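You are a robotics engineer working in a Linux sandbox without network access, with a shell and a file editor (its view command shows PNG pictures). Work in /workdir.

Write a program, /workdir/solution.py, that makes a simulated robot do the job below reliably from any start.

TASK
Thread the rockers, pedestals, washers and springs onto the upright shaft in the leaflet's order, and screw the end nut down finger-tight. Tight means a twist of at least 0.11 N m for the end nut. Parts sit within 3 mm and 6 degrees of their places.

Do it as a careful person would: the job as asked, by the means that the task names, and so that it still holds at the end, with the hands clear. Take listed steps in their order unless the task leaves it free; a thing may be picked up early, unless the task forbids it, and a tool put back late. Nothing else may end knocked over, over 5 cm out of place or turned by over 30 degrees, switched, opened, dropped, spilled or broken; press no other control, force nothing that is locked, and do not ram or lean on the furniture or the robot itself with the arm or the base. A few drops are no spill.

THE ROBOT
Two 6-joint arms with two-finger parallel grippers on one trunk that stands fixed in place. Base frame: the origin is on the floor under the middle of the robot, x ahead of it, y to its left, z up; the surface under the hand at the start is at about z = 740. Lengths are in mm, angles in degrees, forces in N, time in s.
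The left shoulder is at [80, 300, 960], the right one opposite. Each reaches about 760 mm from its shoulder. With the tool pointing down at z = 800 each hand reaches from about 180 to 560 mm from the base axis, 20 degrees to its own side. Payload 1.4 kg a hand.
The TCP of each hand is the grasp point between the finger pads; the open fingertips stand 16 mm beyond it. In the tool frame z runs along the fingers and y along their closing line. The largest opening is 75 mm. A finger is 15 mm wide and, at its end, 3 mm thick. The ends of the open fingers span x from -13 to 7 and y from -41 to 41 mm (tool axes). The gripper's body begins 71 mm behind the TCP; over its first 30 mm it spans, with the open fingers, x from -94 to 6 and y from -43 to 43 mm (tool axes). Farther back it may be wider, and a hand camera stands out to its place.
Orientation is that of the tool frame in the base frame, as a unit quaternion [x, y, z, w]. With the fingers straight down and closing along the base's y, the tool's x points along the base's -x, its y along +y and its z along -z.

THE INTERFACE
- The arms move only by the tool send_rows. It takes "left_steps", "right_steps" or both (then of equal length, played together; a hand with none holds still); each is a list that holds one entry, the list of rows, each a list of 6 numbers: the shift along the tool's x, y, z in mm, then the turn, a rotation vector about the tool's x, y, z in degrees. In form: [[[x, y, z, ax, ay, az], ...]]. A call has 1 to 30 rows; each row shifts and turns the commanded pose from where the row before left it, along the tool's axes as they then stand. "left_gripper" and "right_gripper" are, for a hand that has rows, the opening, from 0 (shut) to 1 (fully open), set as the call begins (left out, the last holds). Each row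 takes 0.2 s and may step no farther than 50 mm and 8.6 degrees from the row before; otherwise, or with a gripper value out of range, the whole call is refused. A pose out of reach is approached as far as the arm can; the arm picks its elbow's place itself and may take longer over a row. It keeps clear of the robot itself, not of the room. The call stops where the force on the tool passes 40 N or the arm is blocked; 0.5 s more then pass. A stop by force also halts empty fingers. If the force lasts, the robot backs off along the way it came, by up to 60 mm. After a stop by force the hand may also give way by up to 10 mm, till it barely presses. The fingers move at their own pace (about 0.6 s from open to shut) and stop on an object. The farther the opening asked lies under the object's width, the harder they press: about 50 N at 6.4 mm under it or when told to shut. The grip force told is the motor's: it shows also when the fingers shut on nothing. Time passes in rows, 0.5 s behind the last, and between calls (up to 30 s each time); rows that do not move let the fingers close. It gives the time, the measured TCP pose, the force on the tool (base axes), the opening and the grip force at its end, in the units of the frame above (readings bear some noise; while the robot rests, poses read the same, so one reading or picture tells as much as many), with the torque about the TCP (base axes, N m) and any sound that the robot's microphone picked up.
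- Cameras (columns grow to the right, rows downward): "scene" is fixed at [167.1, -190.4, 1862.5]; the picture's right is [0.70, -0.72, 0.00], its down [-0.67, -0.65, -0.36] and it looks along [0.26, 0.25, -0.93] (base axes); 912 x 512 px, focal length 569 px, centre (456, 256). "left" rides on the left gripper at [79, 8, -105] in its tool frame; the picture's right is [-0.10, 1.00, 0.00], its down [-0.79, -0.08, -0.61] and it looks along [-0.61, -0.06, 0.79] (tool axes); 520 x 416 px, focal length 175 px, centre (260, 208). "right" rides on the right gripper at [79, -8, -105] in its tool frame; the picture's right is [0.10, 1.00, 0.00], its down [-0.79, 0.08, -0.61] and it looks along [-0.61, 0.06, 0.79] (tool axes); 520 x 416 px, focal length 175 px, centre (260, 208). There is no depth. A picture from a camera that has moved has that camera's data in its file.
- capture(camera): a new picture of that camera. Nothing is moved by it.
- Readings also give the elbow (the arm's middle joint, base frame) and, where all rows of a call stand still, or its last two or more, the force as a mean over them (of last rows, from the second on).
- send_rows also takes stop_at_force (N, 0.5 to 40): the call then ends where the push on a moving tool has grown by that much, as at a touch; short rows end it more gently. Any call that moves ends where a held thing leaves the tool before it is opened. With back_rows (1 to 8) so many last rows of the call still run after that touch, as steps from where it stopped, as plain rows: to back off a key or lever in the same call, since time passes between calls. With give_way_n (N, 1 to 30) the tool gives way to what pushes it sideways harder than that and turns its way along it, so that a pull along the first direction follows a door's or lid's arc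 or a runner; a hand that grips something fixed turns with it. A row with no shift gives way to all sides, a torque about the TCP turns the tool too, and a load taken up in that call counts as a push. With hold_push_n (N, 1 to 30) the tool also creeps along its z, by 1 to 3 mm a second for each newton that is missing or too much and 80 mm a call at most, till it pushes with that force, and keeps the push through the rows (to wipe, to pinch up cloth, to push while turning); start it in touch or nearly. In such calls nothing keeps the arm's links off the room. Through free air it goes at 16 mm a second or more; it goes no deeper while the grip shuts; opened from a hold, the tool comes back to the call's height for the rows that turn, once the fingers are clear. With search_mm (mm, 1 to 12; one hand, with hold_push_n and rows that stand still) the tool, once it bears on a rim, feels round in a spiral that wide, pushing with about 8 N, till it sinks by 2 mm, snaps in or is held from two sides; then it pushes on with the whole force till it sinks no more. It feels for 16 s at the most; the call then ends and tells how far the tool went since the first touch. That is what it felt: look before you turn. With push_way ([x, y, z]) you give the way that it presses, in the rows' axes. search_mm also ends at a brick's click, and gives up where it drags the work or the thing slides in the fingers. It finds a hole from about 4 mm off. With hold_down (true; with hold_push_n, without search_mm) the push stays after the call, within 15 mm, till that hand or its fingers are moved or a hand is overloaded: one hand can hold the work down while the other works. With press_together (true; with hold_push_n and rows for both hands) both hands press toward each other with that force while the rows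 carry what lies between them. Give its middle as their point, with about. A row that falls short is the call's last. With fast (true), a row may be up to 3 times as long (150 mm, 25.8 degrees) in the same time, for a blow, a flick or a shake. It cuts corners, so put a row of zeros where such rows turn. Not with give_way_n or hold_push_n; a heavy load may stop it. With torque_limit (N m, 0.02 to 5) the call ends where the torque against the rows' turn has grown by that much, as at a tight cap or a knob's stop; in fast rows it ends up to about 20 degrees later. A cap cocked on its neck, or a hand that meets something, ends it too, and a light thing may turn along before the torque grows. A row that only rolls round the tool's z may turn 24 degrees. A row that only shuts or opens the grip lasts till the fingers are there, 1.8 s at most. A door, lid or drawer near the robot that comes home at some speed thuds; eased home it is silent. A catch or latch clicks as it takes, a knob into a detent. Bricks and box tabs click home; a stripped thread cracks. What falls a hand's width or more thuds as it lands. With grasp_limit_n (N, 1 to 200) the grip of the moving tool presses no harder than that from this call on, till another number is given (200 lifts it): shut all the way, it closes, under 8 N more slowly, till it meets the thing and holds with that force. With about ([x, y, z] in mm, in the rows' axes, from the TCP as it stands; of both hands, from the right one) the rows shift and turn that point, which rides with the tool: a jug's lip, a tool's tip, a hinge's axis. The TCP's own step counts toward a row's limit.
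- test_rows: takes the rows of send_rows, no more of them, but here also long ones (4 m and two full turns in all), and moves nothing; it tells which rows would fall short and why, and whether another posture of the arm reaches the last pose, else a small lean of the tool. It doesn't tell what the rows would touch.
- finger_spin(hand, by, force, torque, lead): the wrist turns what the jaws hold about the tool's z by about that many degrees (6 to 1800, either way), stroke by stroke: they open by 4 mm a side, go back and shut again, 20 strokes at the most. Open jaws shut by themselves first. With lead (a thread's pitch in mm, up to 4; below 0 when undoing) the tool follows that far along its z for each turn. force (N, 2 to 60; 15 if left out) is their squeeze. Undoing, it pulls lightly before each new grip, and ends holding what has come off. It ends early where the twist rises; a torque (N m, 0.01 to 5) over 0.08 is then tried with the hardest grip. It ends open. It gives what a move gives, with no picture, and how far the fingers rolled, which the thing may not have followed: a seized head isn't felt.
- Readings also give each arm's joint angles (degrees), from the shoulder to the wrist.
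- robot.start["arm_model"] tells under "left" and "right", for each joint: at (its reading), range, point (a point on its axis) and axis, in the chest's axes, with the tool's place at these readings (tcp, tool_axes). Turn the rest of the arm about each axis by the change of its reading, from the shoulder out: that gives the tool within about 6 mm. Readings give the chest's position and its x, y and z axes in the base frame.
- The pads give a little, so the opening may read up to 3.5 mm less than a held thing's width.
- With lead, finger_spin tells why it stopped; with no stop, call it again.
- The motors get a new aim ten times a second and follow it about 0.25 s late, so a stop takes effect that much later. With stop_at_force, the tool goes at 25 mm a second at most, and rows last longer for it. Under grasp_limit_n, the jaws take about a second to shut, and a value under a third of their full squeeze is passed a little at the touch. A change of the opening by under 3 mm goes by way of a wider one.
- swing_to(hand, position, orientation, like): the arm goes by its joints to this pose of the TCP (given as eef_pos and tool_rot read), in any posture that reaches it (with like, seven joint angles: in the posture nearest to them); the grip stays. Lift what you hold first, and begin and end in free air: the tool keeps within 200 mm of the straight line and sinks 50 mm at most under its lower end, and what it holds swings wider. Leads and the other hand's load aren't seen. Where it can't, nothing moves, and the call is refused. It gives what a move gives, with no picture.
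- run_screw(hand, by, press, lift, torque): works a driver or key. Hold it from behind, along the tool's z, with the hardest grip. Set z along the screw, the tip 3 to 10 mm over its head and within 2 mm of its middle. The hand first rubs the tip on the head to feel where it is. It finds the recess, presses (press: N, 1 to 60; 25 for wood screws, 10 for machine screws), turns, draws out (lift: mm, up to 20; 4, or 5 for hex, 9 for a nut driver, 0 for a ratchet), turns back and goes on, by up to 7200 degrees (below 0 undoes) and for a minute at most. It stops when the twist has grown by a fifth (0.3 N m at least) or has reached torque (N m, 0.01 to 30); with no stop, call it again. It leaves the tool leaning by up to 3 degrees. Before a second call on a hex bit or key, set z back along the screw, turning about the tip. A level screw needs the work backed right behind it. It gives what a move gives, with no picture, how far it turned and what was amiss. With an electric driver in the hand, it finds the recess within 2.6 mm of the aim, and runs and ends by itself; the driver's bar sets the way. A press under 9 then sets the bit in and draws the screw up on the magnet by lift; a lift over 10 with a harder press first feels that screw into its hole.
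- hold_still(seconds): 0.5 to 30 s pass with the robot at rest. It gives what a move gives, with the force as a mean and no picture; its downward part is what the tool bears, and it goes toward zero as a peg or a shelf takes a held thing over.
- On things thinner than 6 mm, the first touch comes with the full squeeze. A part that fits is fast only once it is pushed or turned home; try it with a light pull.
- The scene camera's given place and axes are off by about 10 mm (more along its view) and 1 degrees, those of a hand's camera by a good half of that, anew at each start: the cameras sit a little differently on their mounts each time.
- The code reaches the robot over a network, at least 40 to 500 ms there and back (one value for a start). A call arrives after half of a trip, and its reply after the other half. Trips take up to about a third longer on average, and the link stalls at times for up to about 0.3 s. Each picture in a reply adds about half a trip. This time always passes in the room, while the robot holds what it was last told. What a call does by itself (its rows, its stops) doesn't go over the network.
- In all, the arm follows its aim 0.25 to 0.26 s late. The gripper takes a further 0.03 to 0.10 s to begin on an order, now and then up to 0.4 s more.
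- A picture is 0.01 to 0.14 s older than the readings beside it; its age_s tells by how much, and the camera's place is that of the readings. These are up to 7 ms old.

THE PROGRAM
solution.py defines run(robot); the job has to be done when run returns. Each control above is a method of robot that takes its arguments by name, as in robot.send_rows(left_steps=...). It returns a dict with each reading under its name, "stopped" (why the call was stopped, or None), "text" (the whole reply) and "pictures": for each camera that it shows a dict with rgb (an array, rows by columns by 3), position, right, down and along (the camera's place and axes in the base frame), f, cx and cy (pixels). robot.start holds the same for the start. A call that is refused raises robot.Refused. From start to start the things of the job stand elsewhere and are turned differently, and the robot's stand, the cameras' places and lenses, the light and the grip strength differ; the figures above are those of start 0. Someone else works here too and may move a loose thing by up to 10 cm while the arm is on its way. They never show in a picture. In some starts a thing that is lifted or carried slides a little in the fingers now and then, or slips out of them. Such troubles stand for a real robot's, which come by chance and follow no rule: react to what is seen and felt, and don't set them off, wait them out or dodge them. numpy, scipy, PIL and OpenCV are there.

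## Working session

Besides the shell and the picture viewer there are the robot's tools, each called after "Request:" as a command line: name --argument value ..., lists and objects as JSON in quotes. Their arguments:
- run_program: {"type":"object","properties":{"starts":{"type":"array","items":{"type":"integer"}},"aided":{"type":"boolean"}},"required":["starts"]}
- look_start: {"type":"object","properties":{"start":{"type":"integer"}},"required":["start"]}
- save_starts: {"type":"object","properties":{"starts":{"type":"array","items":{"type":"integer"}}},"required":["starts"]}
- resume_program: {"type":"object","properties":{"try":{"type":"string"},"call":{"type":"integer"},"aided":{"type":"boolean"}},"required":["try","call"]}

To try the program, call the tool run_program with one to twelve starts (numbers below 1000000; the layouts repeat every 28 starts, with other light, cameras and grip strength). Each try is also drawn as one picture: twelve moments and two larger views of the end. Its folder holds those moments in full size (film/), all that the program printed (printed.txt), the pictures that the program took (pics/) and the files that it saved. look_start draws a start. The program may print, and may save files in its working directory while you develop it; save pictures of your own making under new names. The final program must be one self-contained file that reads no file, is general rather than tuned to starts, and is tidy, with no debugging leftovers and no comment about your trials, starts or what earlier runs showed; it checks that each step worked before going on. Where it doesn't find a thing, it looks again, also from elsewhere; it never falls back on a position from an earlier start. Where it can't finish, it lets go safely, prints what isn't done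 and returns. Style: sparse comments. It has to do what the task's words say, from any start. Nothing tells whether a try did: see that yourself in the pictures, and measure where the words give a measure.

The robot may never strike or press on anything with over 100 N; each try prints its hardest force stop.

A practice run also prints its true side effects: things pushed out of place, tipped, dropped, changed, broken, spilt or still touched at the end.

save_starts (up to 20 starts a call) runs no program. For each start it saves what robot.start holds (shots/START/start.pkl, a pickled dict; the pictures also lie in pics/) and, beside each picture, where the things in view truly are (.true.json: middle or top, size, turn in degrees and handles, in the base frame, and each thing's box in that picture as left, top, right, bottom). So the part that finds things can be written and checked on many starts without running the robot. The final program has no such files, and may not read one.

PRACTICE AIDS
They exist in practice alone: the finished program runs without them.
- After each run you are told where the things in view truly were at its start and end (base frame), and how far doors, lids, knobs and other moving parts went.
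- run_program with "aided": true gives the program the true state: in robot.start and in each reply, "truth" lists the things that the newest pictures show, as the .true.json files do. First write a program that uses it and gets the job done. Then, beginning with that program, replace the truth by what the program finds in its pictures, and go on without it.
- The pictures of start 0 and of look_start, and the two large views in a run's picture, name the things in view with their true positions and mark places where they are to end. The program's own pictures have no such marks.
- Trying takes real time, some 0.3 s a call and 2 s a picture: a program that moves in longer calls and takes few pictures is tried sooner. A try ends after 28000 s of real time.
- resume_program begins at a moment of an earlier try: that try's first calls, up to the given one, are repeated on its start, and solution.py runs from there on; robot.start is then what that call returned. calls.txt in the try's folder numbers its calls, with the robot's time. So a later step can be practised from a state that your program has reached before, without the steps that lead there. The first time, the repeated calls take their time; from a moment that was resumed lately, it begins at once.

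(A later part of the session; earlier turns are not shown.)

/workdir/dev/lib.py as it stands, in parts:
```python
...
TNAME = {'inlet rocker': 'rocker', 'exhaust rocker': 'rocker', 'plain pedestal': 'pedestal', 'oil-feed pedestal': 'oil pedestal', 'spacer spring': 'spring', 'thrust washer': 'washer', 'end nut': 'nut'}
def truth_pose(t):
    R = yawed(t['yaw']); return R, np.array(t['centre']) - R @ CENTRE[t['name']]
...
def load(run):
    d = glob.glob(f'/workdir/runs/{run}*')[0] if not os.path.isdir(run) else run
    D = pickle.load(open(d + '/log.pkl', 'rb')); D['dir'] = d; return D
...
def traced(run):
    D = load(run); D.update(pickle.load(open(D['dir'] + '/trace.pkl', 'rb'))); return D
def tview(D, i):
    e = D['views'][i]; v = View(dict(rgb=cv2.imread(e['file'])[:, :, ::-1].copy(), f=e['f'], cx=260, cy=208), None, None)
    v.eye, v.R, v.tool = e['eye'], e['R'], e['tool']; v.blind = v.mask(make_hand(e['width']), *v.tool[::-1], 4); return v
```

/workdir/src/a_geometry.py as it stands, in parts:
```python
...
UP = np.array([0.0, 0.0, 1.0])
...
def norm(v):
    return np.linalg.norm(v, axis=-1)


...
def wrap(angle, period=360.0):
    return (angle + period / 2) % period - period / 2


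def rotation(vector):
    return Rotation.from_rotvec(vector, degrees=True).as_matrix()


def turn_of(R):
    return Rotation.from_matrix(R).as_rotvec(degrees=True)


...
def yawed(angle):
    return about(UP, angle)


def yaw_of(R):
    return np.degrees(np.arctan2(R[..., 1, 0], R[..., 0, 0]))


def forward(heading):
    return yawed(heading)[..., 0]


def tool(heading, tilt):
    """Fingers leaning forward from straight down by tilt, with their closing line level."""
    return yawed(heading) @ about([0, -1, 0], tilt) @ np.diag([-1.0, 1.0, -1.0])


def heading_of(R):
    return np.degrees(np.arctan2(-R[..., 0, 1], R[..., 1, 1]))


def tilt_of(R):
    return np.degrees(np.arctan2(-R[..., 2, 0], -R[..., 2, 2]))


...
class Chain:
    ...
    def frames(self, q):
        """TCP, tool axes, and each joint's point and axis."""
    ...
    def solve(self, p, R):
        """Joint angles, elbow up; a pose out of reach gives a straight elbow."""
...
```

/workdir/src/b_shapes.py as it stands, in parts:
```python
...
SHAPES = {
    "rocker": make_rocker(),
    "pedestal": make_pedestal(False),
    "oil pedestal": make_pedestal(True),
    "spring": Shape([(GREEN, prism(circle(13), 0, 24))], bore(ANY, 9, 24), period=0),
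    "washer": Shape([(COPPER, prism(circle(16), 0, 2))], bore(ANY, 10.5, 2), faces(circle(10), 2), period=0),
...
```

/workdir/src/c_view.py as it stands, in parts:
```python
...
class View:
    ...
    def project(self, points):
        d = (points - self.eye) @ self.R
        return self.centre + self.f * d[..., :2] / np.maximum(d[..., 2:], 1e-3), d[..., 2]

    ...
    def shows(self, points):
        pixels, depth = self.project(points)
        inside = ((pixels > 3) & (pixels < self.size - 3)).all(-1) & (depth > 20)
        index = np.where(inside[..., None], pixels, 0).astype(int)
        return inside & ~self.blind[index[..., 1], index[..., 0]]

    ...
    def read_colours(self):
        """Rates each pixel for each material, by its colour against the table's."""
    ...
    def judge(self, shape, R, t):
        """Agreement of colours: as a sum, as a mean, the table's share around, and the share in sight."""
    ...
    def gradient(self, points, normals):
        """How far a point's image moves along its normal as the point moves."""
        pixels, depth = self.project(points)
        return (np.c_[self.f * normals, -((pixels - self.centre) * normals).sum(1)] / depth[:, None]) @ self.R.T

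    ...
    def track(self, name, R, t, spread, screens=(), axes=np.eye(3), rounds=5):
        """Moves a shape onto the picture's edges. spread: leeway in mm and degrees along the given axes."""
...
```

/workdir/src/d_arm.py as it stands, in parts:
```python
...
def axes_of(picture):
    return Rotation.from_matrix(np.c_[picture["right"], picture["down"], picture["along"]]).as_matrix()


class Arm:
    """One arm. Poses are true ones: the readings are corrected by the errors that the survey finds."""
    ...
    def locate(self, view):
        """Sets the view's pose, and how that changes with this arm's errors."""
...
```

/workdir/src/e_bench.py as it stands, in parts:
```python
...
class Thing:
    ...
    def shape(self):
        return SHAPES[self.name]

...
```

View /tmp/a.png

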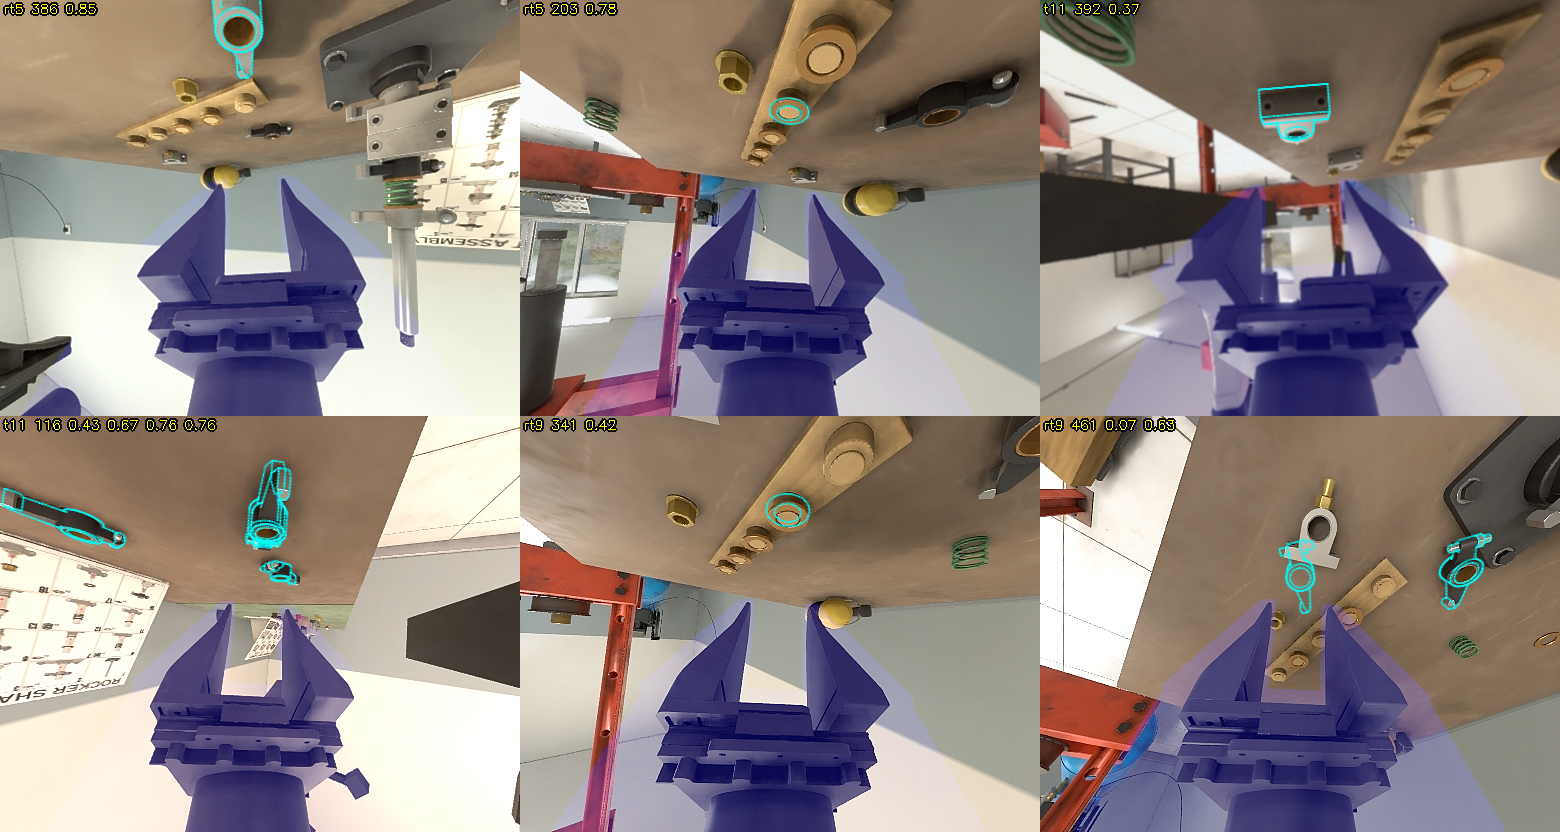

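```bash
cd /workdir && cat > dev/tl.py <<'E'
# timeline of true moves of parts that are off the shaft:  python3 dev/tl.py RUN...
exec(open('/workdir/dev/lib.py').read())
for run in sys.argv[1:]:
    D = load(run); known = []
    print('==', run)
    for i, r in enumerate([D['start']] + [e[2] for e in D['log']]):
        for x in r.get('truth') or []:
            c = np.array(x['centre'])
            if x['name'] in TNAME and c[2] < 770 and not any(k == x['name'] and norm(c - p) < 4 for k, p in known):
                known.append((x['name'], c))
                if i > 36: print(i, x['name'], c, 'yaw', x['yaw'], 'tilt', x['tilt'])
E
python3 dev/tl.py 015_start9 015_start11 015_start5; python3 - <<'E'
exec(open('/workdir/dev/lib.py').read())
D=load('015_start9')
for i in (0,10,20,30,38):
    for x in ([D['start']]+[e[2] for e in D['log']])[i].get('truth') or []:
        if 'washer' in x['name'] or 'spring' in x['name']: print(i,x['name'],x['centre'])
E
```

```text
== 015_start9
144 inlet rocker [557. 229. 752.] yaw -107.0 tilt 0
145 inlet rocker [558. 232. 749.] yaw -106.0 tilt 0
251 plain pedestal [ 392. -357.  758.] yaw -59.0 tilt 1
252 plain pedestal [ 395. -360.  751.] yaw -59.0 tilt 0
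302 exhaust rocker [546. -77. 756.] yaw -39.0 tilt 21
302 spacer spring [ 666. -135.  752.] yaw 117.0 tilt 2
303 exhaust rocker [549. -83. 752.] yaw -27.0 tilt 11
303 spacer spring [ 670. -129.  752.] yaw 61.0 tilt 0
303 thrust washer [774. -41. 741.] yaw -83.0 tilt 0
415 spacer spring [405.  54. 752.] yaw 178.0 tilt 0
== 015_start11
40 exhaust rocker [505. 149. 749.] yaw -73.0 tilt 0
124 exhaust rocker [314. 204. 749.] yaw -119.0 tilt 0
386 oil-feed pedestal [ 320. -162.  755.] yaw 163.0 tilt 0
387 oil-feed pedestal [ 319. -163.  751.] yaw 163.0 tilt 0
== 015_start5
147 plain pedestal [ 401. -269.  756.] yaw 180.0 tilt 1
148 plain pedestal [ 401. -269.  751.] yaw 180.0 tilt 0
0 thrust washer [495.0, -354.0, 757.0]
0 spacer spring [409.0, 54.0, 752.0]
0 thrust washer [495.0, -302.0, 757.0]
0 thrust washer [495.0, -250.0, 757.0]
0 spacer spring [554.0, -145.0, 752.0]
0 thrust washer [495.0, -198.0, 757.0]
0 thrust washer [495.0, -146.0, 757.0]
10 thrust washer [495.0, -354.0, 757.0]
10 spacer spring [409.0, 54.0, 752.0]
10 thrust washer [495.0, -302.0, 757.0]
10 thrust washer [495.0, -250.0, 757.0]
10 spacer spring [554.0, -145.0, 752.0]
10 thrust washer [495.0, -198.0, 757.0]
10 thrust washer [495.0, -146.0, 757.0]
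20 thrust washer [495.0, -354.0, 757.0]
20 spacer spring [409.0, 54.0, 752.0]
20 thrust washer [495.0, -302.0, 757.0]
20 thrust washer [495.0, -250.0, 757.0]
20 spacer spring [554.0, -145.0, 752.0]
20 thrust washer [495.0, -198.0, 757.0]
20 thrust washer [495.0, -146.0, 757.0]
30 thrust washer [495.0, -354.0, 757.0]
30 spacer spring [409.0, 54.0, 752.0]
30 thrust washer [495.0, -302.0, 757.0]
30 thrust washer [495.0, -250.0, 757.0]
30 spacer spring [554.0, -145.0, 752.0]
30 thrust washer [495.0, -198.0, 757.0]
30 thrust washer [495.0, -146.0, 757.0]
38 thrust washer [495.0, -354.0, 757.0]
38 spacer spring [409.0, 54.0, 752.0]
38 thrust washer [495.0, -302.0, 757.0]
38 thrust washer [495.0, -250.0, 757.0]
38 spacer spring [554.0, -145.0, 752.0]
38 thrust washer [495.0, -198.0, 757.0]
38 thrust washer [495.0, -146.0, 757.0]
```

```bash
cd /workdir && export OMP_NUM_THREADS=1 && cat > dev/truecam.py <<'E'
# per-view true camera pose (information form) from truth of parts on the table -> RUN/cams.pkl
exec(open('/workdir/dev/lib.py').read())
for run in sys.argv[1:]:
    D = traced(run); out = []
    known = {}
    seq = [D['start']] + [e[2] for e in D['log']]
    for i in sorted(D['views']):
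        e = D['views'][i]
        if not e['file'] or i == 0: continue
        v = tview(D, i)
        things = []
        for x in seq[i].get('truth') or []:
            if x['name'] in TNAME and x['centre'][2] < 758 and x['tilt'] == 0:
                R, t = truth_pose(x)
                if abs(t[2] - 740) < 1.5 or x['name'] == 'thrust washer' and abs(t[2] - 756) < .6:
                    if x['name'] != 'thrust washer': t[2] = 740
                    if x['name'] != 'end nut': things.append(Thing(TNAME[x['name']], R, t))
        eye0, R0 = v.eye.copy(), v.R.copy(); s = np.zeros(6)
        for lee in (10, 5, 2.5):
            S = [(t, v.track(t.name, t.R, t.t, [lee, lee, 2, .7, .7, lee/2])) for t in things if v.shows(t.middle) and norm(t.middle - v.eye) < 520]
            S = [(t, x) for t, x in S if x.support > .5 and len(x.points) > 20]
            if len(S) < 2: break
            for sc in (4, 2, 1):
                H = np.zeros((6, 6)); g = np.zeros(6)
                for t, x in S:
                    Rr = t.R if t.shape.period else yawed(yaw_of(x.R))
                    placed = x.points @ Rr.T + t.t
                    miss = ((x.pixels - v.project(placed)[0]) * x.normals).sum(1); G = v.gradient(placed, x.normals)
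                    J = np.c_[-G, -np.radians(np.cross(placed - v.eye, G)), G[:, :2], np.radians(np.cross(placed - t.t, G))[:, 2]]
                    w = x.weights / (1 + np.average(miss**2, weights=x.weights + 1e-9) / sc**2)**2
                    h = (J.T * w) @ J; b = (J.T * w) @ miss
                    K = h[:6, 6:] @ np.linalg.inv(h[6:, 6:] + np.diag([8, 8, 6.]))
                    H += h[:6, :6] - K @ h[6:, :6]; g += b[:6] - K @ b[6:]
                P = np.diag(1 / np.array([5, 5, 5, 1.5, 1.5, 1.5])**2)
                d = np.linalg.solve(H + P, g - P @ s); s = s + d
                v.eye, v.R = eye0 + s[:3], rotation(s[3:]) @ R0
        else:
            r = seq[i]; pic = r['pictures'][e['arm']]
            last = max([k for k in D['calls'] if k < i and D['calls'][k]['arm'] == e['arm']], default=None)
            prev = max([k for k in D['calls'] if last and k < last and D['calls'][k]['arm'] == e['arm']], default=None)
            out.append(dict(i=i, arm=e['arm'], eye=v.eye, R=v.R, H=H, pic={k: pic[k] for k in ('position', 'right', 'down', 'along')}, where=e['where'], load=e['load'], n=len(S),
                            rows=last and D['log'][last - 1][1][e['arm'] + '_steps'][0], lag=last and D['calls'][last]['lag'], lagR=last and D['calls'][last]['lagR'], s=s))
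    pickle.dump(out, open(D['dir'] + '/cams.pkl', 'wb')); print(run, len(out))
E
(python3 dev/truecam.py 015_start9 015_start5 &  python3 dev/truecam.py 015_start11; wait)
```

```text
015_start11 59
015_start9 98
015_start5 80
```

```bash
cd /workdir && export OMP_NUM_THREADS=1 && cat > /tmp/reg.py <<'E'
exec(open('/workdir/dev/lib.py').read())
np.set_printoptions(precision=2, suppress=True, linewidth=200)
def data(run):
    D = traced(run); C = pickle.load(open(D['dir'] + '/cams.pkl', 'rb'))
    class Rb: start = D['start']
    for k, name in enumerate(['left', 'right']):
        arm = Arm(Rb, name); arm.error[:] = D['errors'][k]; rows = []
        for c in C:
            if c['arm'] != name or c['load']: continue
            R = axes_of(c['pic']) @ arm.lens.T
            class V: pass
            v = V(); v.joints = arm.chain.solve(c['pic']['position'] - R @ arm.eye, R); v.slack = np.zeros(6); arm.locate(v)
            y = np.r_[c['eye'] - v.eye, turn_of(c['R'] @ v.R.T)]
            p, Rt, pts, ax = arm.chain.frames(v.joints)
            lev = (np.cross(UP, (p + Rt @ [-30, 0, -110])[None] - pts) * ax).sum(-1)
            # last direction of each joint
            d = np.zeros(6)
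            if c['rows']:
                pp, RR = p.copy(), Rt.copy(); qs = [v.joints]
                for r in c['rows'][::-1]:
                    RR = RR @ rotation(-np.array(r[3:])); pp = pp - RR @ r[:3]; qs.append(arm.chain.solve(pp, RR))
                dq = np.array(qs[0]) - np.array(qs)
                for j in range(6):
                    big = np.flatnonzero(np.abs(dq[:, j]) > 1.0)
                    d[j] = np.sign(dq[big[0], j]) if len(big) else 0
            rows.append(dict(y=y, H=c['H'], M=v.motion, q=v.joints, lev=lev, d=d, where=c['where'], i=c['i'], tcp=p - v.eye, R=Rt, q0=arm.chain.at))
        yield name, rows
ALL = [(run, n, rows) for run in sys.argv[1:] for n, rows in data(run)]
pickle.dump(ALL, open('/tmp/all.pkl', 'wb'))
E
python3 /tmp/reg.py 015_start9 015_start11 015_start5; cat > /tmp/reg2.py <<'E'
exec(open('/workdir/dev/lib.py').read())
np.set_printoptions(precision=2, suppress=True, linewidth=200)
ALL = pickle.load(open('/tmp/all.pkl', 'rb'))
N0 = np.diag(np.array([.4, .4, .4, .1, .1, .1])**2)
def fit(rows, feats, show=False):
    def J(r):
        cols = [r['M']] + [r['M'][:, j:j+1] * f(r, j) for f, js, _ in feats for j in js]
        return np.hstack(cols)
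    sp = np.r_[np.full(6, 2.), np.full(3, 10.), np.full(3, 4.), np.full(3, 1.), 1., [s for f, js, s in feats for j in js]]
    W = [np.linalg.inv(np.linalg.inv(r['H'] + 1e-6*np.eye(6)) + N0) for r in rows]; w = np.ones(len(rows))
    for it in range(4):
        H = np.diag(1/sp**2) + sum(k*J(r).T @ V @ J(r) for k, r, V in zip(w, rows, W)); g = sum(k*J(r).T @ V @ r['y'] for k, r, V in zip(w, rows, W))
        x = np.linalg.solve(H, g); chi = np.array([(r['y'] - J(r) @ x) @ V @ (r['y'] - J(r) @ x) for r, V in zip(rows, W)]); w = 1/(1+chi/15)
    return x, chi, np.sqrt(np.diag(np.linalg.inv(H)))
sag = lambda r, j: r['lev'][j]/300
bl = lambda r, j: np.tanh(r['lev'][j]/15)
dr = lambda r, j: r['d'][j]
gain = lambda r, j: (r['q'][j]-r['q0'][j])/60
models = {'base': [], 'sag': [(sag, [1,2,3,4], 1.)], 'bl': [(bl, [3,4], .4)], 'dir': [(dr, range(6), .3)], 'gain': [(gain, range(6), .5)],
  'bl+dir': [(bl, [3,4], .4), (dr, range(6), .3)], 'all': [(bl, [3,4], .4), (dr, range(6), .3), (sag, [1,2,3,4], 1.), (gain, range(6), .5)]}
if __name__ == '__main__':
  for name, f in models.items():
    print(name)
    for run, n, rows in ALL:
        x, chi, sd = fit(rows, f); print('  ', run[4:], n[0], len(rows), 'chi med %.1f mean %.1f' % (np.median(chi), np.minimum(chi, 60).mean()), x[16:])
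E
python3 /tmp/reg2.py
```

```text
base
   start9 l 32 chi med 13.4 mean 18.1 []
   start9 r 60 chi med 9.7 mean 13.2 []
   start11 l 18 chi med 9.2 mean 16.1 []
   start11 r 38 chi med 9.7 mean 13.2 []
   start5 l 28 chi med 9.6 mean 18.4 []
   start5 r 48 chi med 8.6 mean 13.7 []
sag
   start9 l 32 chi med 10.7 mean 17.5 [ 0.54 -0.73 -0.36  0.25]
   start9 r 60 chi med 9.4 mean 12.9 [ 0.07 -0.79  0.4   0.04]
   start11 l 18 chi med 9.3 mean 15.3 [ 0.43 -1.06  0.36  0.47]
   start11 r 38 chi med 7.4 mean 12.0 [ 0.65  0.49 -0.31 -0.92]
   start5 l 28 chi med 10.6 mean 16.9 [ 0.65 -0.72 -0.14  0.02]
   start5 r 48 chi med 8.5 mean 13.0 [ 0.26 -0.64 -0.13  0.48]
bl
   start9 l 32 chi med 14.6 mean 18.0 [-0.02  0.14]
   start9 r 60 chi med 8.8 mean 13.0 [0.17 0.11]
   start11 l 18 chi med 9.0 mean 15.5 [-0.01  0.19]
   start11 r 38 chi med 8.4 mean 12.9 [-0.09 -0.13]
   start5 l 28 chi med 9.9 mean 18.3 [-0.09  0.06]
   start5 r 48 chi med 8.4 mean 13.3 [-0.06  0.09]
dir
   start9 l 32 chi med 9.6 mean 14.7 [-0.15  0.04  0.02 -0.02 -0.07  0.07]
   start9 r 60 chi med 6.6 mean 10.4 [-0.13 -0.04 -0.01  0.01 -0.05 -0.07]
   start11 l 18 chi med 8.9 mean 13.5 [-0.13  0.13  0.06  0.08 -0.07 -0.04]
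   start11 r 38 chi med 7.6 mean 12.1 [-0.13 -0.03 -0.05 -0.03  0.01 -0.01]
   start5 l 28 chi med 10.9 mean 16.3 [-0.13  0.03  0.02  0.03 -0.   -0.01]
   start5 r 48 chi med 6.3 mean 10.3 [-0.12 -0.01  0.    0.01 -0.04 -0.  ]
gain
   start9 l 32 chi med 9.1 mean 16.7 [-0.34  0.22 -0.01  0.08 -0.13  0.1 ]
   start9 r 60 chi med 9.7 mean 13.0 [-0.1   0.2   0.06 -0.09 -0.07 -0.03]
   start11 l 18 chi med 9.2 mean 14.2 [-0.39  0.35 -0.01 -0.42 -0.37  0.1 ]
   start11 r 38 chi med 8.1 mean 12.0 [-0.15  0.28  0.19  0.42  0.41  0.02]
   start5 l 28 chi med 10.4 mean 16.9 [-0.01  0.58 -0.11 -0.18 -0.23 -0.01]
   start5 r 48 chi med 8.7 mean 13.0 [ 0.05  0.33 -0.06 -0.09 -0.19  0.  ]
bl+dir
   start9 l 32 chi med 9.4 mean 14.6 [-0.01  0.15 -0.15  0.03  0.02 -0.02 -0.05  0.07]
   start9 r 60 chi med 5.5 mean 10.3 [ 0.14  0.08 -0.13 -0.04 -0.01  0.01 -0.05 -0.06]
   start11 l 18 chi med 9.6 mean 13.4 [ 0.03  0.12 -0.13  0.13  0.06  0.08 -0.06 -0.04]
   start11 r 38 chi med 7.5 mean 12.1 [-0.06 -0.08 -0.13 -0.04 -0.05 -0.04 -0.   -0.01]
   start5 l 28 chi med 10.7 mean 16.3 [-0.05 -0.01 -0.13  0.02  0.02  0.03 -0.   -0.01]
   start5 r 48 chi med 6.0 mean 10.1 [-0.08  0.01 -0.12 -0.01  0.    0.01 -0.03 -0.  ]
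all
   start9 l 32 chi med 8.2 mean 13.6 [ 0.13  0.29 -0.14  0.01  0.04 -0.04 -0.07  0.05 -0.09 -0.68  0.24 -0.45 -0.14  0.15 -0.23  0.05  0.28  0.01]
   start9 r 60 chi med 5.6 mean 10.0 [ 0.16  0.1  -0.13 -0.04 -0.01  0.   -0.05 -0.06 -0.07 -0.7   0.39 -0.14  0.    0.11  0.01  0.15  0.11 -0.  ]
   start11 l 18 chi med 5.5 mean 12.3 [-0.14  0.1  -0.13  0.11  0.01  0.06 -0.05 -0.1  -0.27  0.09  0.51 -0.22 -0.2   0.25  0.02 -0.47 -0.04  0.15]
   start11 r 38 chi med 5.6 mean 10.9 [ 0.1   0.2  -0.13 -0.04 -0.03 -0.07 -0.02 -0.04  0.75  0.29 -1.17 -0.22 -0.11  0.14  0.16  0.06  0.55 -0.01]
   start5 l 28 chi med 9.8 mean 14.4 [ 0.11 -0.07 -0.13  0.01  0.02 -0.    0.03  0.04  0.43 -0.42 -0.65 -0.05 -0.04  0.32 -0.17 -0.37 -0.25 -0.11]
   start5 r 48 chi med 5.5 mean 9.6 [ 0.01  0.09 -0.12 -0.   -0.   -0.01 -0.02  0.05  0.19 -0.43 -0.15  0.08 -0.    0.18 -0.08 -0.15  0.09 -0.07]
```

```bash
cd /workdir && export OMP_NUM_THREADS=1 && cat > /tmp/reg3.py <<'E'
exec(open('/tmp/reg2.py').read().split("if __name__")[0])
np.set_printoptions(precision=1)
f=[(dr,[0],.3)]
for run,n,rows in ALL:
    x,chi,sd=fit(rows,f); print(run,n,'update',x)
    for r,c in zip(rows,chi):
        if 'hover' in r['where'] and 'relocate' not in r['where']:
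            J=np.hstack([r['M'],r['M'][:,:1]*r['d'][0]]); m=J@x
            F=yawed(heading_of(r['R']))
            tip=lambda y: F.T@(y[:3]+np.radians(np.cross(y[3:],r['tcp'])))
            print('  ',r['i'],'h%.0f t%.0f'%(heading_of(r['R']),tilt_of(r['R'])),'meas',F.T@r['y'][:3],F.T@r['y'][3:],'model',F.T@m[:3],F.T@m[3:],'tip',tip(m),'chi %.0f'%c)
E
python3 /tmp/reg3.py
```

```text
015_start9 left update [ 0.   0.2  0.4 -0.4  0.2  0.1 -0.4 -0.6  1.9 -0.4  0.6 -1.   0.1  0.3 -0.1 -0.4 -0.2]
   112 h72 t46 meas [ 1.   0.5 -1.5] [-0.5 -0.2  0.3] model [0.3 1.  0.2] [-0.1  0.1  0.2] tip [ 0.3  1.4 -0.1] chi 8
   135 h27 t33 meas [-4.9  3.3 -0.2] [-0.7 -0.8  0.4] model [0.2 0.7 0.5] [-0.   0.2  0.3] tip [0.1 1.4 0. ] chi 29
   149 h-86 t50 meas [ 0.8 -0.9  1. ] [-0.5  0.4 -0. ] model [ 1.4 -0.5  0.5] [-0.3  0.5 -0.1] tip [ 1.4 -0.9 -0.7] chi 5
   409 h-77 t53 meas [-4.6  1.1  4.6] [-0.9  1.   0.2] model [-1.5 -0.7  0.9] [-0.2  0.5  0.3] tip [-1.5  0.1 -0.3] chi 34
015_start9 right update [ 0.3 -0.2  0.3 -0.  -0.2  0.1  0.9 -0.7 -2.4  0.2 -0.3 -1.3  0.1  0.   0.1 -0.1 -0.1]
   41 h90 t52 meas [-2.6  1.7 -0.5] [-0.1  0.5 -0.1] model [-1.6  0.4 -1.4] [ 0.1 -0.1  0.1] tip [-1.7  0.6 -1.1] chi 27
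   175 h-3 t46 meas [0.2 0.8 1.6] [ 0.3  0.5 -0.1] model [-0.8  0.5 -1. ] [ 0.1 -0.   0.1] tip [-0.8  0.7 -0.9] chi 9
   242 h17 t32 meas [ 1.3 -2.3  1.6] [0.6 0.6 0.7] model [-0.3  0.4 -0.5] [ 0.1 -0.1  0. ] tip [-0.2  0.6 -0.3] chi 10
   256 h30 t52 meas [ 1.5  0.4 -0.9] [ 0.5 -0.1  0.2] model [ 0.7  0.6 -1.9] [ 0.1 -0.1  0.3] tip [ 0.7  1.3 -1.6] chi 14
   317 h41 t51 meas [-2.  -0.8 -1.3] [-0.2 -0.   0. ] model [-1.7 -0.2 -1.4] [ 0.1 -0.   0.1] tip [-1.8  0.  -1.3] chi 13
   341 h-61 t48 meas [-2.2 -1.1 -3.8] [ 0.2 -0.2  0.2] model [-1.5 -0.5 -1. ] [ 0.1  0.2 -0. ] tip [-1.5 -0.5 -1.5] chi 14
   383 h-76 t48 meas [-1.6 -1.2 -2.3] [ 1.  -0.1 -0. ] model [-1.6 -0.4 -1. ] [ 0.   0.2 -0.1] tip [-1.6 -0.5 -1.4] chi 4
   436 h-91 t48 meas [-0.5  0.8  0. ] [0.  0.8 0. ] model [-1.8 -0.2 -1. ] [ 0.   0.2 -0.1] tip [-1.8 -0.3 -1.4] chi 8
   461 h-58 t-1 meas [-6.8  1.3  0.9] [-0.7 -1.1  0.4] model [-2.1 -0.3 -0.3] [-0.   0.2  0.3] tip [-2.4 -0.1 -0.6] chi 65
015_start11 left update [ 0.1  0.1  0.5 -0.3  0.1  0.2  3.1 -1.1  3.4  0.2 -0.5  1.1 -0.2  0.3  0.   0.7 -0.2]
   285 h-83 t48 meas [ 0.3 -1.5  0.9] [0.4 0.1 0.3] model [ 1.3 -0.3 -0.4] [-0.4  0.5  0.3] tip [ 1.2  0.4 -1.6] chi 18
   392 h-106 t49 meas [-0.3 -0.8 -0.7] [-0.3  0.8  0.6] model [-0.9  0.2 -0.7] [-0.4  0.6  0.3] tip [-0.9  0.9 -2.2] chi 3
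   398 h-107 t49 meas [-0.4 -0.7 -0.8] [-0.4  0.8  0.6] model [-0.9  0.2 -0.7] [-0.4  0.6  0.3] tip [-1.   0.9 -2.1] chi 4
   404 h-107 t49 meas [ 4.2 -4.7  8.5] [ 3.4  3.8 -0. ] model [-0.9  0.2 -0.7] [-0.4  0.6  0.3] tip [-1.   0.9 -2.2] chi 197
   410 h-106 t49 meas [-0.7 -0.7 -0.6] [-0.3  0.8  0.7] model [-0.9  0.2 -0.7] [-0.4  0.6  0.3] tip [-1.   0.9 -2.1] chi 4
   416 h-107 t49 meas [-0.6 -0.4 -0.7] [-0.4  0.9  0.6] model [-0.9  0.2 -0.7] [-0.4  0.6  0.3] tip [-1.   0.9 -2.2] chi 5
   422 h-107 t48 meas [-0.8 -0.6 -0.8] [-0.4  0.8  0.5] model [-0.9  0.2 -0.7] [-0.4  0.6  0.3] tip [-1.   0.9 -2.2] chi 3
015_start11 right update [ 0.2 -0.2  1.  -0.6  0.2  0.1  3.1  0.6  2.   0.1 -0.3 -0.9  0.2  0.1  0.1  0.1 -0.1]
   39 h-10 t51 meas [ 1.9 -3.  -3.2] [-0.4 -0.4 -0.1] model [ 1.5 -1.7 -0.2] [-0.2 -0.  -0.3] tip [ 1.6 -2.3 -0.3] chi 53
   92 h94 t49 meas [-0.  -0.1  1.1] [ 0.1  0.5 -0.1] model [-0.7 -1.4 -0.2] [ 0.3  0.3 -0.2] tip [-0.7 -1.9 -0.9] chi 16
   116 h60 t53 meas [-4.7 -4.8 -6.5] [ 0.2 -1.5 -0. ] model [-1.9 -2.5 -0. ] [-0.1  0.3 -0.4] tip [-1.8 -3.4 -0.9] chi 83
   118 h61 t53 meas [-0.8  2.2 -0.8] [ 0.1  0.1 -1.4] model [-2.  -1.6 -0. ] [-0.1  0.3 -0.2] tip [-1.9 -2.1 -0.9] chi 26
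   144 h74 t49 meas [2.6 0.2 0.1] [0.4 0.1 0. ] model [2.1 0.2 0.1] [0.3 0.3 0.1] tip [ 2.   0.4 -0.5] chi 6
   211 h59 t49 meas [ 1.   1.4 -0.3] [ 0.4  0.  -0.2] model [2.3 1.  0.1] [0.2 0.3 0. ] tip [ 2.2  1.1 -0.6] chi 19
   234 h87 t48 meas [ 1.7 -1.2  1. ] [0.3 0.4 0.1] model [ 1.9 -0.8 -0.1] [0.3 0.3 0. ] tip [ 1.8 -0.7 -0.8] chi 4
   258 h88 t48 meas [-0.2  0.1  1.5] [-0.1  0.2 -0.1] model [ 1.3 -0.1  0.1] [0.2 0.3 0. ] tip [ 1.3  0.1 -0.6] chi 12
   353 h-44 t45 meas [ 1.5  1.4 -0.1] [ 0.   0.  -0.3] model [ 1.8 -0.2 -0.1] [-0.1 -0.1 -0.2] tip [ 1.9 -0.6  0.1] chi 10
   377 h59 t2 meas [-0.3 -0.2  0.8] [-0.4  0.5 -0.3] model [-0.7 -1.   0.9] [-0.2  0.4 -0.2] tip [-1.3 -1.7  0.3] chi 1
015_start5 left update [-0.  -0.6  0.3  0.6 -0.2  0.1  3.1 -0.1 -1.9  2.1  0.   1.  -0.2 -0.4  0.   0.5 -0.1]
   153 h-89 t54 meas [-3.4  2.1 -0.9] [0.3 0.8 0.2] model [-3.2  2.5 -1.6] [-0.3 -0.   0.2] tip [-3.1  3.1 -1.3] chi 55
   316 h51 t50 meas [ 1.2 -0.5 -0.4] [ 0.4 -0.   0.4] model [ 1.5 -0.1 -1. ] [ 0.4 -0.1  0.3] tip [ 1.6  0.6 -0.9] chi 1
   386 h-21 t59 meas [-0.7  1.3 -2.4] [ 0.6 -0.2 -0.2] model [ 0.8  3.3 -1.7] [0.3 0.1 0.2] tip [ 0.9  3.7 -2.1] chi 36
   396 h-20 t59 meas [ 0.4  2.5 -3.3] [ 0.6 -0.3  0. ] model [ 0.2  2.5 -1.7] [0.3 0.1 0.1] tip [ 0.3  2.5 -2.1] chi 11
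   406 h-21 t58 meas [ 0.6  2.7 -2.8] [ 0.5 -0.2  0.1] model [ 0.2  2.5 -1.7] [0.3 0.1 0.1] tip [ 0.2  2.6 -2.1] chi 7
   416 h-20 t59 meas [ 0.3  2.3 -3.1] [ 0.5 -0.2  0.1] model [ 0.2  2.5 -1.7] [0.3 0.1 0.1] tip [ 0.3  2.5 -2.1] chi 6
   426 h-20 t59 meas [ 0.3  2.6 -3.4] [ 0.6 -0.3  0. ] model [ 0.2  2.5 -1.7] [0.3 0.1 0.1] tip [ 0.3  2.5 -2.1] chi 10
   436 h-20 t59 meas [ 0.5  2.3 -3.7] [ 0.6 -0.4  0.1] model [ 0.2  2.5 -1.7] [0.3 0.1 0.1] tip [ 0.3  2.5 -2.1] chi 14
015_start5 right update [ 0.1 -0.4  0.3 -0.1  0.   0.   1.2  0.8 -1.8 -0.6 -0.3 -0.5  0.1  0.1  0.1  0.3 -0.1]
   39 h28 t49 meas [-1.6  2.8 -1. ] [-0.8 -0.5  0. ] model [ 0.2  2.  -0.2] [-0.   0.2  0.1] tip [ 0.1  2.2 -0.5] chi 18
   43 h28 t48 meas [-1.3  2.5 -1. ] [-0.8 -0.3 -0. ] model [ 0.4  0.9 -0.1] [-0.   0.2 -0. ] tip [ 0.4  0.8 -0.5] chi 25
   68 h-26 t43 meas [-0.2 -0.2  1.1] [ 0.4 -0.1  0.4] model [-1.2  2.2 -0.1] [-0.1  0.1  0.1] tip [-1.3  2.4 -0.4] chi 28
   138 h-55 t-1 meas [-0.2 -0.1 -0.7] [ 0.  0. -0.] model [-0.1  0.3 -0.5] [-0.1 -0.  -0.1] tip [-0.   0.1 -0.5] chi 1
   177 h87 t49 meas [-1.8 -1.3 -1.8] [ 0.   0.3 -0.3] model [-0.  -0.8 -0.1] [-0.   0.1 -0.2] tip [-0.  -1.1 -0.4] chi 33
   203 h-77 t50 meas [-0.3  1.3 -0.6] [ 0.1  0.  -0.3] model [-0.5  0.5  0.1] [ 0.   0.1 -0.1] tip [-0.5  0.2 -0.1] chi 3
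   243 h-47 t49 meas [-0.2  0.2 -1.5] [ 0.1 -0.2  0. ] model [-0.2  0.1 -0.1] [-0.   0.1 -0.1] tip [-0.2 -0.2 -0.3] chi 8
   267 h-77 t50 meas [-3.6  1.2  0.2] [-0.1  0.2 -0.2] model [-1.8 -0.1 -0.4] [0.1 0.1 0.1] tip [-1.9  0.1 -0.5] chi 6
   291 h-77 t50 meas [-1.6  0.1 -0.9] [0.5 0.  0.2] model [-2.6  0.3 -0. ] [-0.   0.1  0.1] tip [-2.7  0.6 -0.2] chi 7
```

```bash
cd /workdir && export OMP_NUM_THREADS=1 && cat > /tmp/hv.py <<'E'
exec(open('/workdir/dev/lib.py').read())
rng=np.random.default_rng(0)
ab={}
for run in ['015_start9','015_start11','015_start5']:
    D=traced(run)
    for t in D['tracks']:
        if t['where']=='hover':
            i=t['call']; v=tview(D,i); v.read_colours()
            tr=[x for x in D['log'][i-1][2].get('truth') or [] if TNAME.get(x['name'])==t['name']]
            tr=sorted(tr,key=lambda x:norm(np.array(x['centre'])[:2]-t['t'][:2]))[:1]
            R,tt=truth_pose(tr[0]); h=heading_of(v.tool[1]); F=yawed(h); spin=5. if SHAPES[t['name']].period else 0
            def go(t0):
                return max([v.track(t['name'],t['R0'],t0+F@[a,b,0],[3,3,1.2,.7,.7,spin]) for a,b in ((0,0),(-5,0),(5,0),(0,3),(0,-3))],key=lambda s:s.support)
            s=go(t['t0']); j=v.judge(SHAPES[t['name']],s.R,s.t)[1]
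            fake=[]
            for k in range(4):
                x=go(t['t0']+forward(rng.uniform(0,360))*rng.uniform(25,70)); fake.append((round(float(x.support),2),round(float(v.judge(SHAPES[t['name']],x.R,x.t)[1]),1)))
            print(run[9:],i,t['name'][:6],'s%.2f->%.2f m%.1f'%(t['support'],s.support,j),F.T@(tt-s.t),'%.1f'%(wrap(yaw_of(R)-yaw_of(s.R)) if spin else 0),max(fake))
E
python3 /tmp/hv.py
```

```text
9 41 rocker s0.51->0.77 m0.8 [-3.3  0.1 -1.3] -1.5 (0.2, 0.6)
9 112 rocker s0.65->0.66 m0.9 [-0.4 -0.   0.1] -0.7 (0.26, -0.5)
9 135 rocker s0.65->0.67 m0.8 [-1.3  2.6  0. ] -0.8 (0.29, -0.1)
9 149 rocker s0.63->0.62 m0.6 [ 0.6 -2.  -0.3] 0.3 (0.2, -0.5)
9 175 pedest s0.83->0.83 m0.9 [-0.4  1.2 -0.1] -0.1 (0.17, -0.7)
9 242 pedest s0.85->0.85 m0.9 [ 0.1  0.7 -0.1] -0.1 (0.19, -0.6)
9 256 pedest s0.84->0.84 m1.0 [ 1.2  1.9 -0.5] 0.0 (0.41, -0.4)
9 282 rocker s0.66->0.67 m0.6 [-0.2 -0.1  0.3] -0.3 (0.18, -0.8)
9 317 rocker s0.76->0.82 m0.6 [-2.1 -1.3 -0.7] -1.1 (0.31, -1.0)
9 341 washer s0.42->0.94 m-0.8 [-6.8 -0.7 -0.1] 0.0 (0.23, -1.0)
9 383 washer s0.90->0.92 m0.9 [-5.5 -0.2  0.6] 0.0 (0.48, 0.4)
9 409 spring s0.85->0.96 m0.9 [-6.3  0.2  1.8] 0.0 (0.47, -1.0)
9 436 washer s0.87->0.93 m0.8 [-6.2  0.6  0.5] 0.0 (0.15, -0.9)
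9 461 rocker s0.07->0.13 m-0.5 [-29.9 174.3   2.9] 8.6 (0.31, -0.5)
11 39 rocker s0.67->0.71 m0.8 [ 0.9 -4.3 -0.4] -0.2 (0.36, 0.1)
11 66 rocker s0.56->0.58 m0.9 [-2.8 -1.9 -0.1] -1.0 (0.11, -1.0)
11 92 pedest s0.81->0.83 m0.9 [-2.1  0.2  0.4] -0.1 (0.49, 0.5)
11 116 rocker s0.43->0.54 m0.1 [-3.1 -5.1 -0.1] -0.9 (0.11, -1.0)
11 118 rocker s0.69->0.71 m0.3 [-5.9 -5.  -1.2] -0.9 (0.13, -1.0)
11 144 washer s0.89->0.86 m0.8 [-0.5  0.5  1. ] 0.0 (0.53, -0.2)
11 211 washer s0.89->0.90 m0.8 [-1.1  1.3  0.9] 0.0 (0.48, -0.5)
11 234 spring s0.79->0.91 m0.9 [-1.   0.5  2.7] 0.0 (0.28, -0.2)
11 258 washer s0.90->0.89 m0.9 [-1.5 -0.1  1.4] 0.0 (0.25, -0.8)
11 285 rocker s0.59->0.63 m0.6 [-1.3 -0.5  0.1] -0.6 (0.32, -0.5)
11 353 rocker s0.75->0.75 m0.9 [ 2.1 -0.4  0.1] -0.1 (0.34, -0.7)
11 377 oil pe s0.83->0.85 m0.9 [-2.2 -2.1  0.1] 0.2 (0.28, -0.5)
11 392 oil pe s0.37->0.71 m-0.2 [-2.5  0.4 -2.4] 0.2 (0.17, -0.9)
11 398 oil pe s0.34->0.75 m-0.2 [-2.8  0.5 -2.5] 0.3 (0.2, -0.6)
11 404 oil pe s0.26->0.75 m-0.2 [-3.2  0.7 -2.8] 0.6 (0.39, 0.3)
11 410 oil pe s0.38->0.73 m-0.2 [-3.1  0.8 -2.4] 0.5 (0.18, -0.7)
11 416 oil pe s0.35->0.73 m-0.2 [-2.9  0.6 -2.6] 0.2 (0.24, -0.3)
11 422 oil pe s0.34->0.76 m-0.3 [-3.2  0.4 -2.4] 0.5 (0.22, -0.9)
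5 39 rocker s0.69->0.69 m0.9 [-0.3  2.  -0.1] -0.6 (0.19, -1.0)
5 43 rocker s0.68->0.69 m0.9 [-0.2  1.6 -0.6] -0.6 (0.19, -0.8)
5 68 pedest s0.81->0.84 m0.9 [0.2 2.1 1. ] 0.2 (0.28, -0.2)
5 138 pedest s0.87->0.88 m0.9 [-0.2  0.3 -0.2] -0.0 (0.13, -1.0)
5 153 pedest s0.79->0.83 m1.0 [-5.   3.1 -2.7] 0.3 (0.29, 1.0)
5 177 rocker s0.53->0.80 m0.5 [-3.8 -2.7 -0.6] -1.2 (0.09, -0.9)
5 203 washer s0.78->0.92 m-0.8 [-4.1  0.2  1.3] 0.0 (0.25, -0.9)
5 243 washer s0.89->0.89 m0.7 [-2.   0.2  0.3] 0.0 (0.82, 0.5)
5 267 spring s0.85->0.97 m0.9 [-6.4  0.7  1.5] 0.0 (0.29, -1.0)
5 291 washer s0.78->0.89 m0.7 [-5.5  1.1  0.9] 0.0 (0.19, -0.8)
5 316 rocker s0.70->0.72 m0.9 [ 0.8  0.8 -0.2] -0.6 (0.13, -0.9)
5 386 rocker s0.85->0.85 m0.9 [-1.3  1.9 -1.7] -1.0 (0.29, -0.4)
5 396 rocker s0.87->0.87 m0.9 [-0.4  3.6 -1.8] -0.6 (0.3, -0.9)
5 406 rocker s0.87->0.87 m0.9 [-0.3  3.8 -1.7] -0.5 (0.47, 0.4)
5 416 rocker s0.88->0.88 m0.9 [-0.8  3.3 -1.7] -0.9 (0.46, 0.9)
5 426 rocker s0.86->0.87 m0.9 [-0.7  3.7 -1.9] -1.0 (0.33, -0.5)
5 436 rocker s0.89->0.89 m0.9 [-0.5  3.6 -1.8] -1.0 (0.48, 0.0)
```

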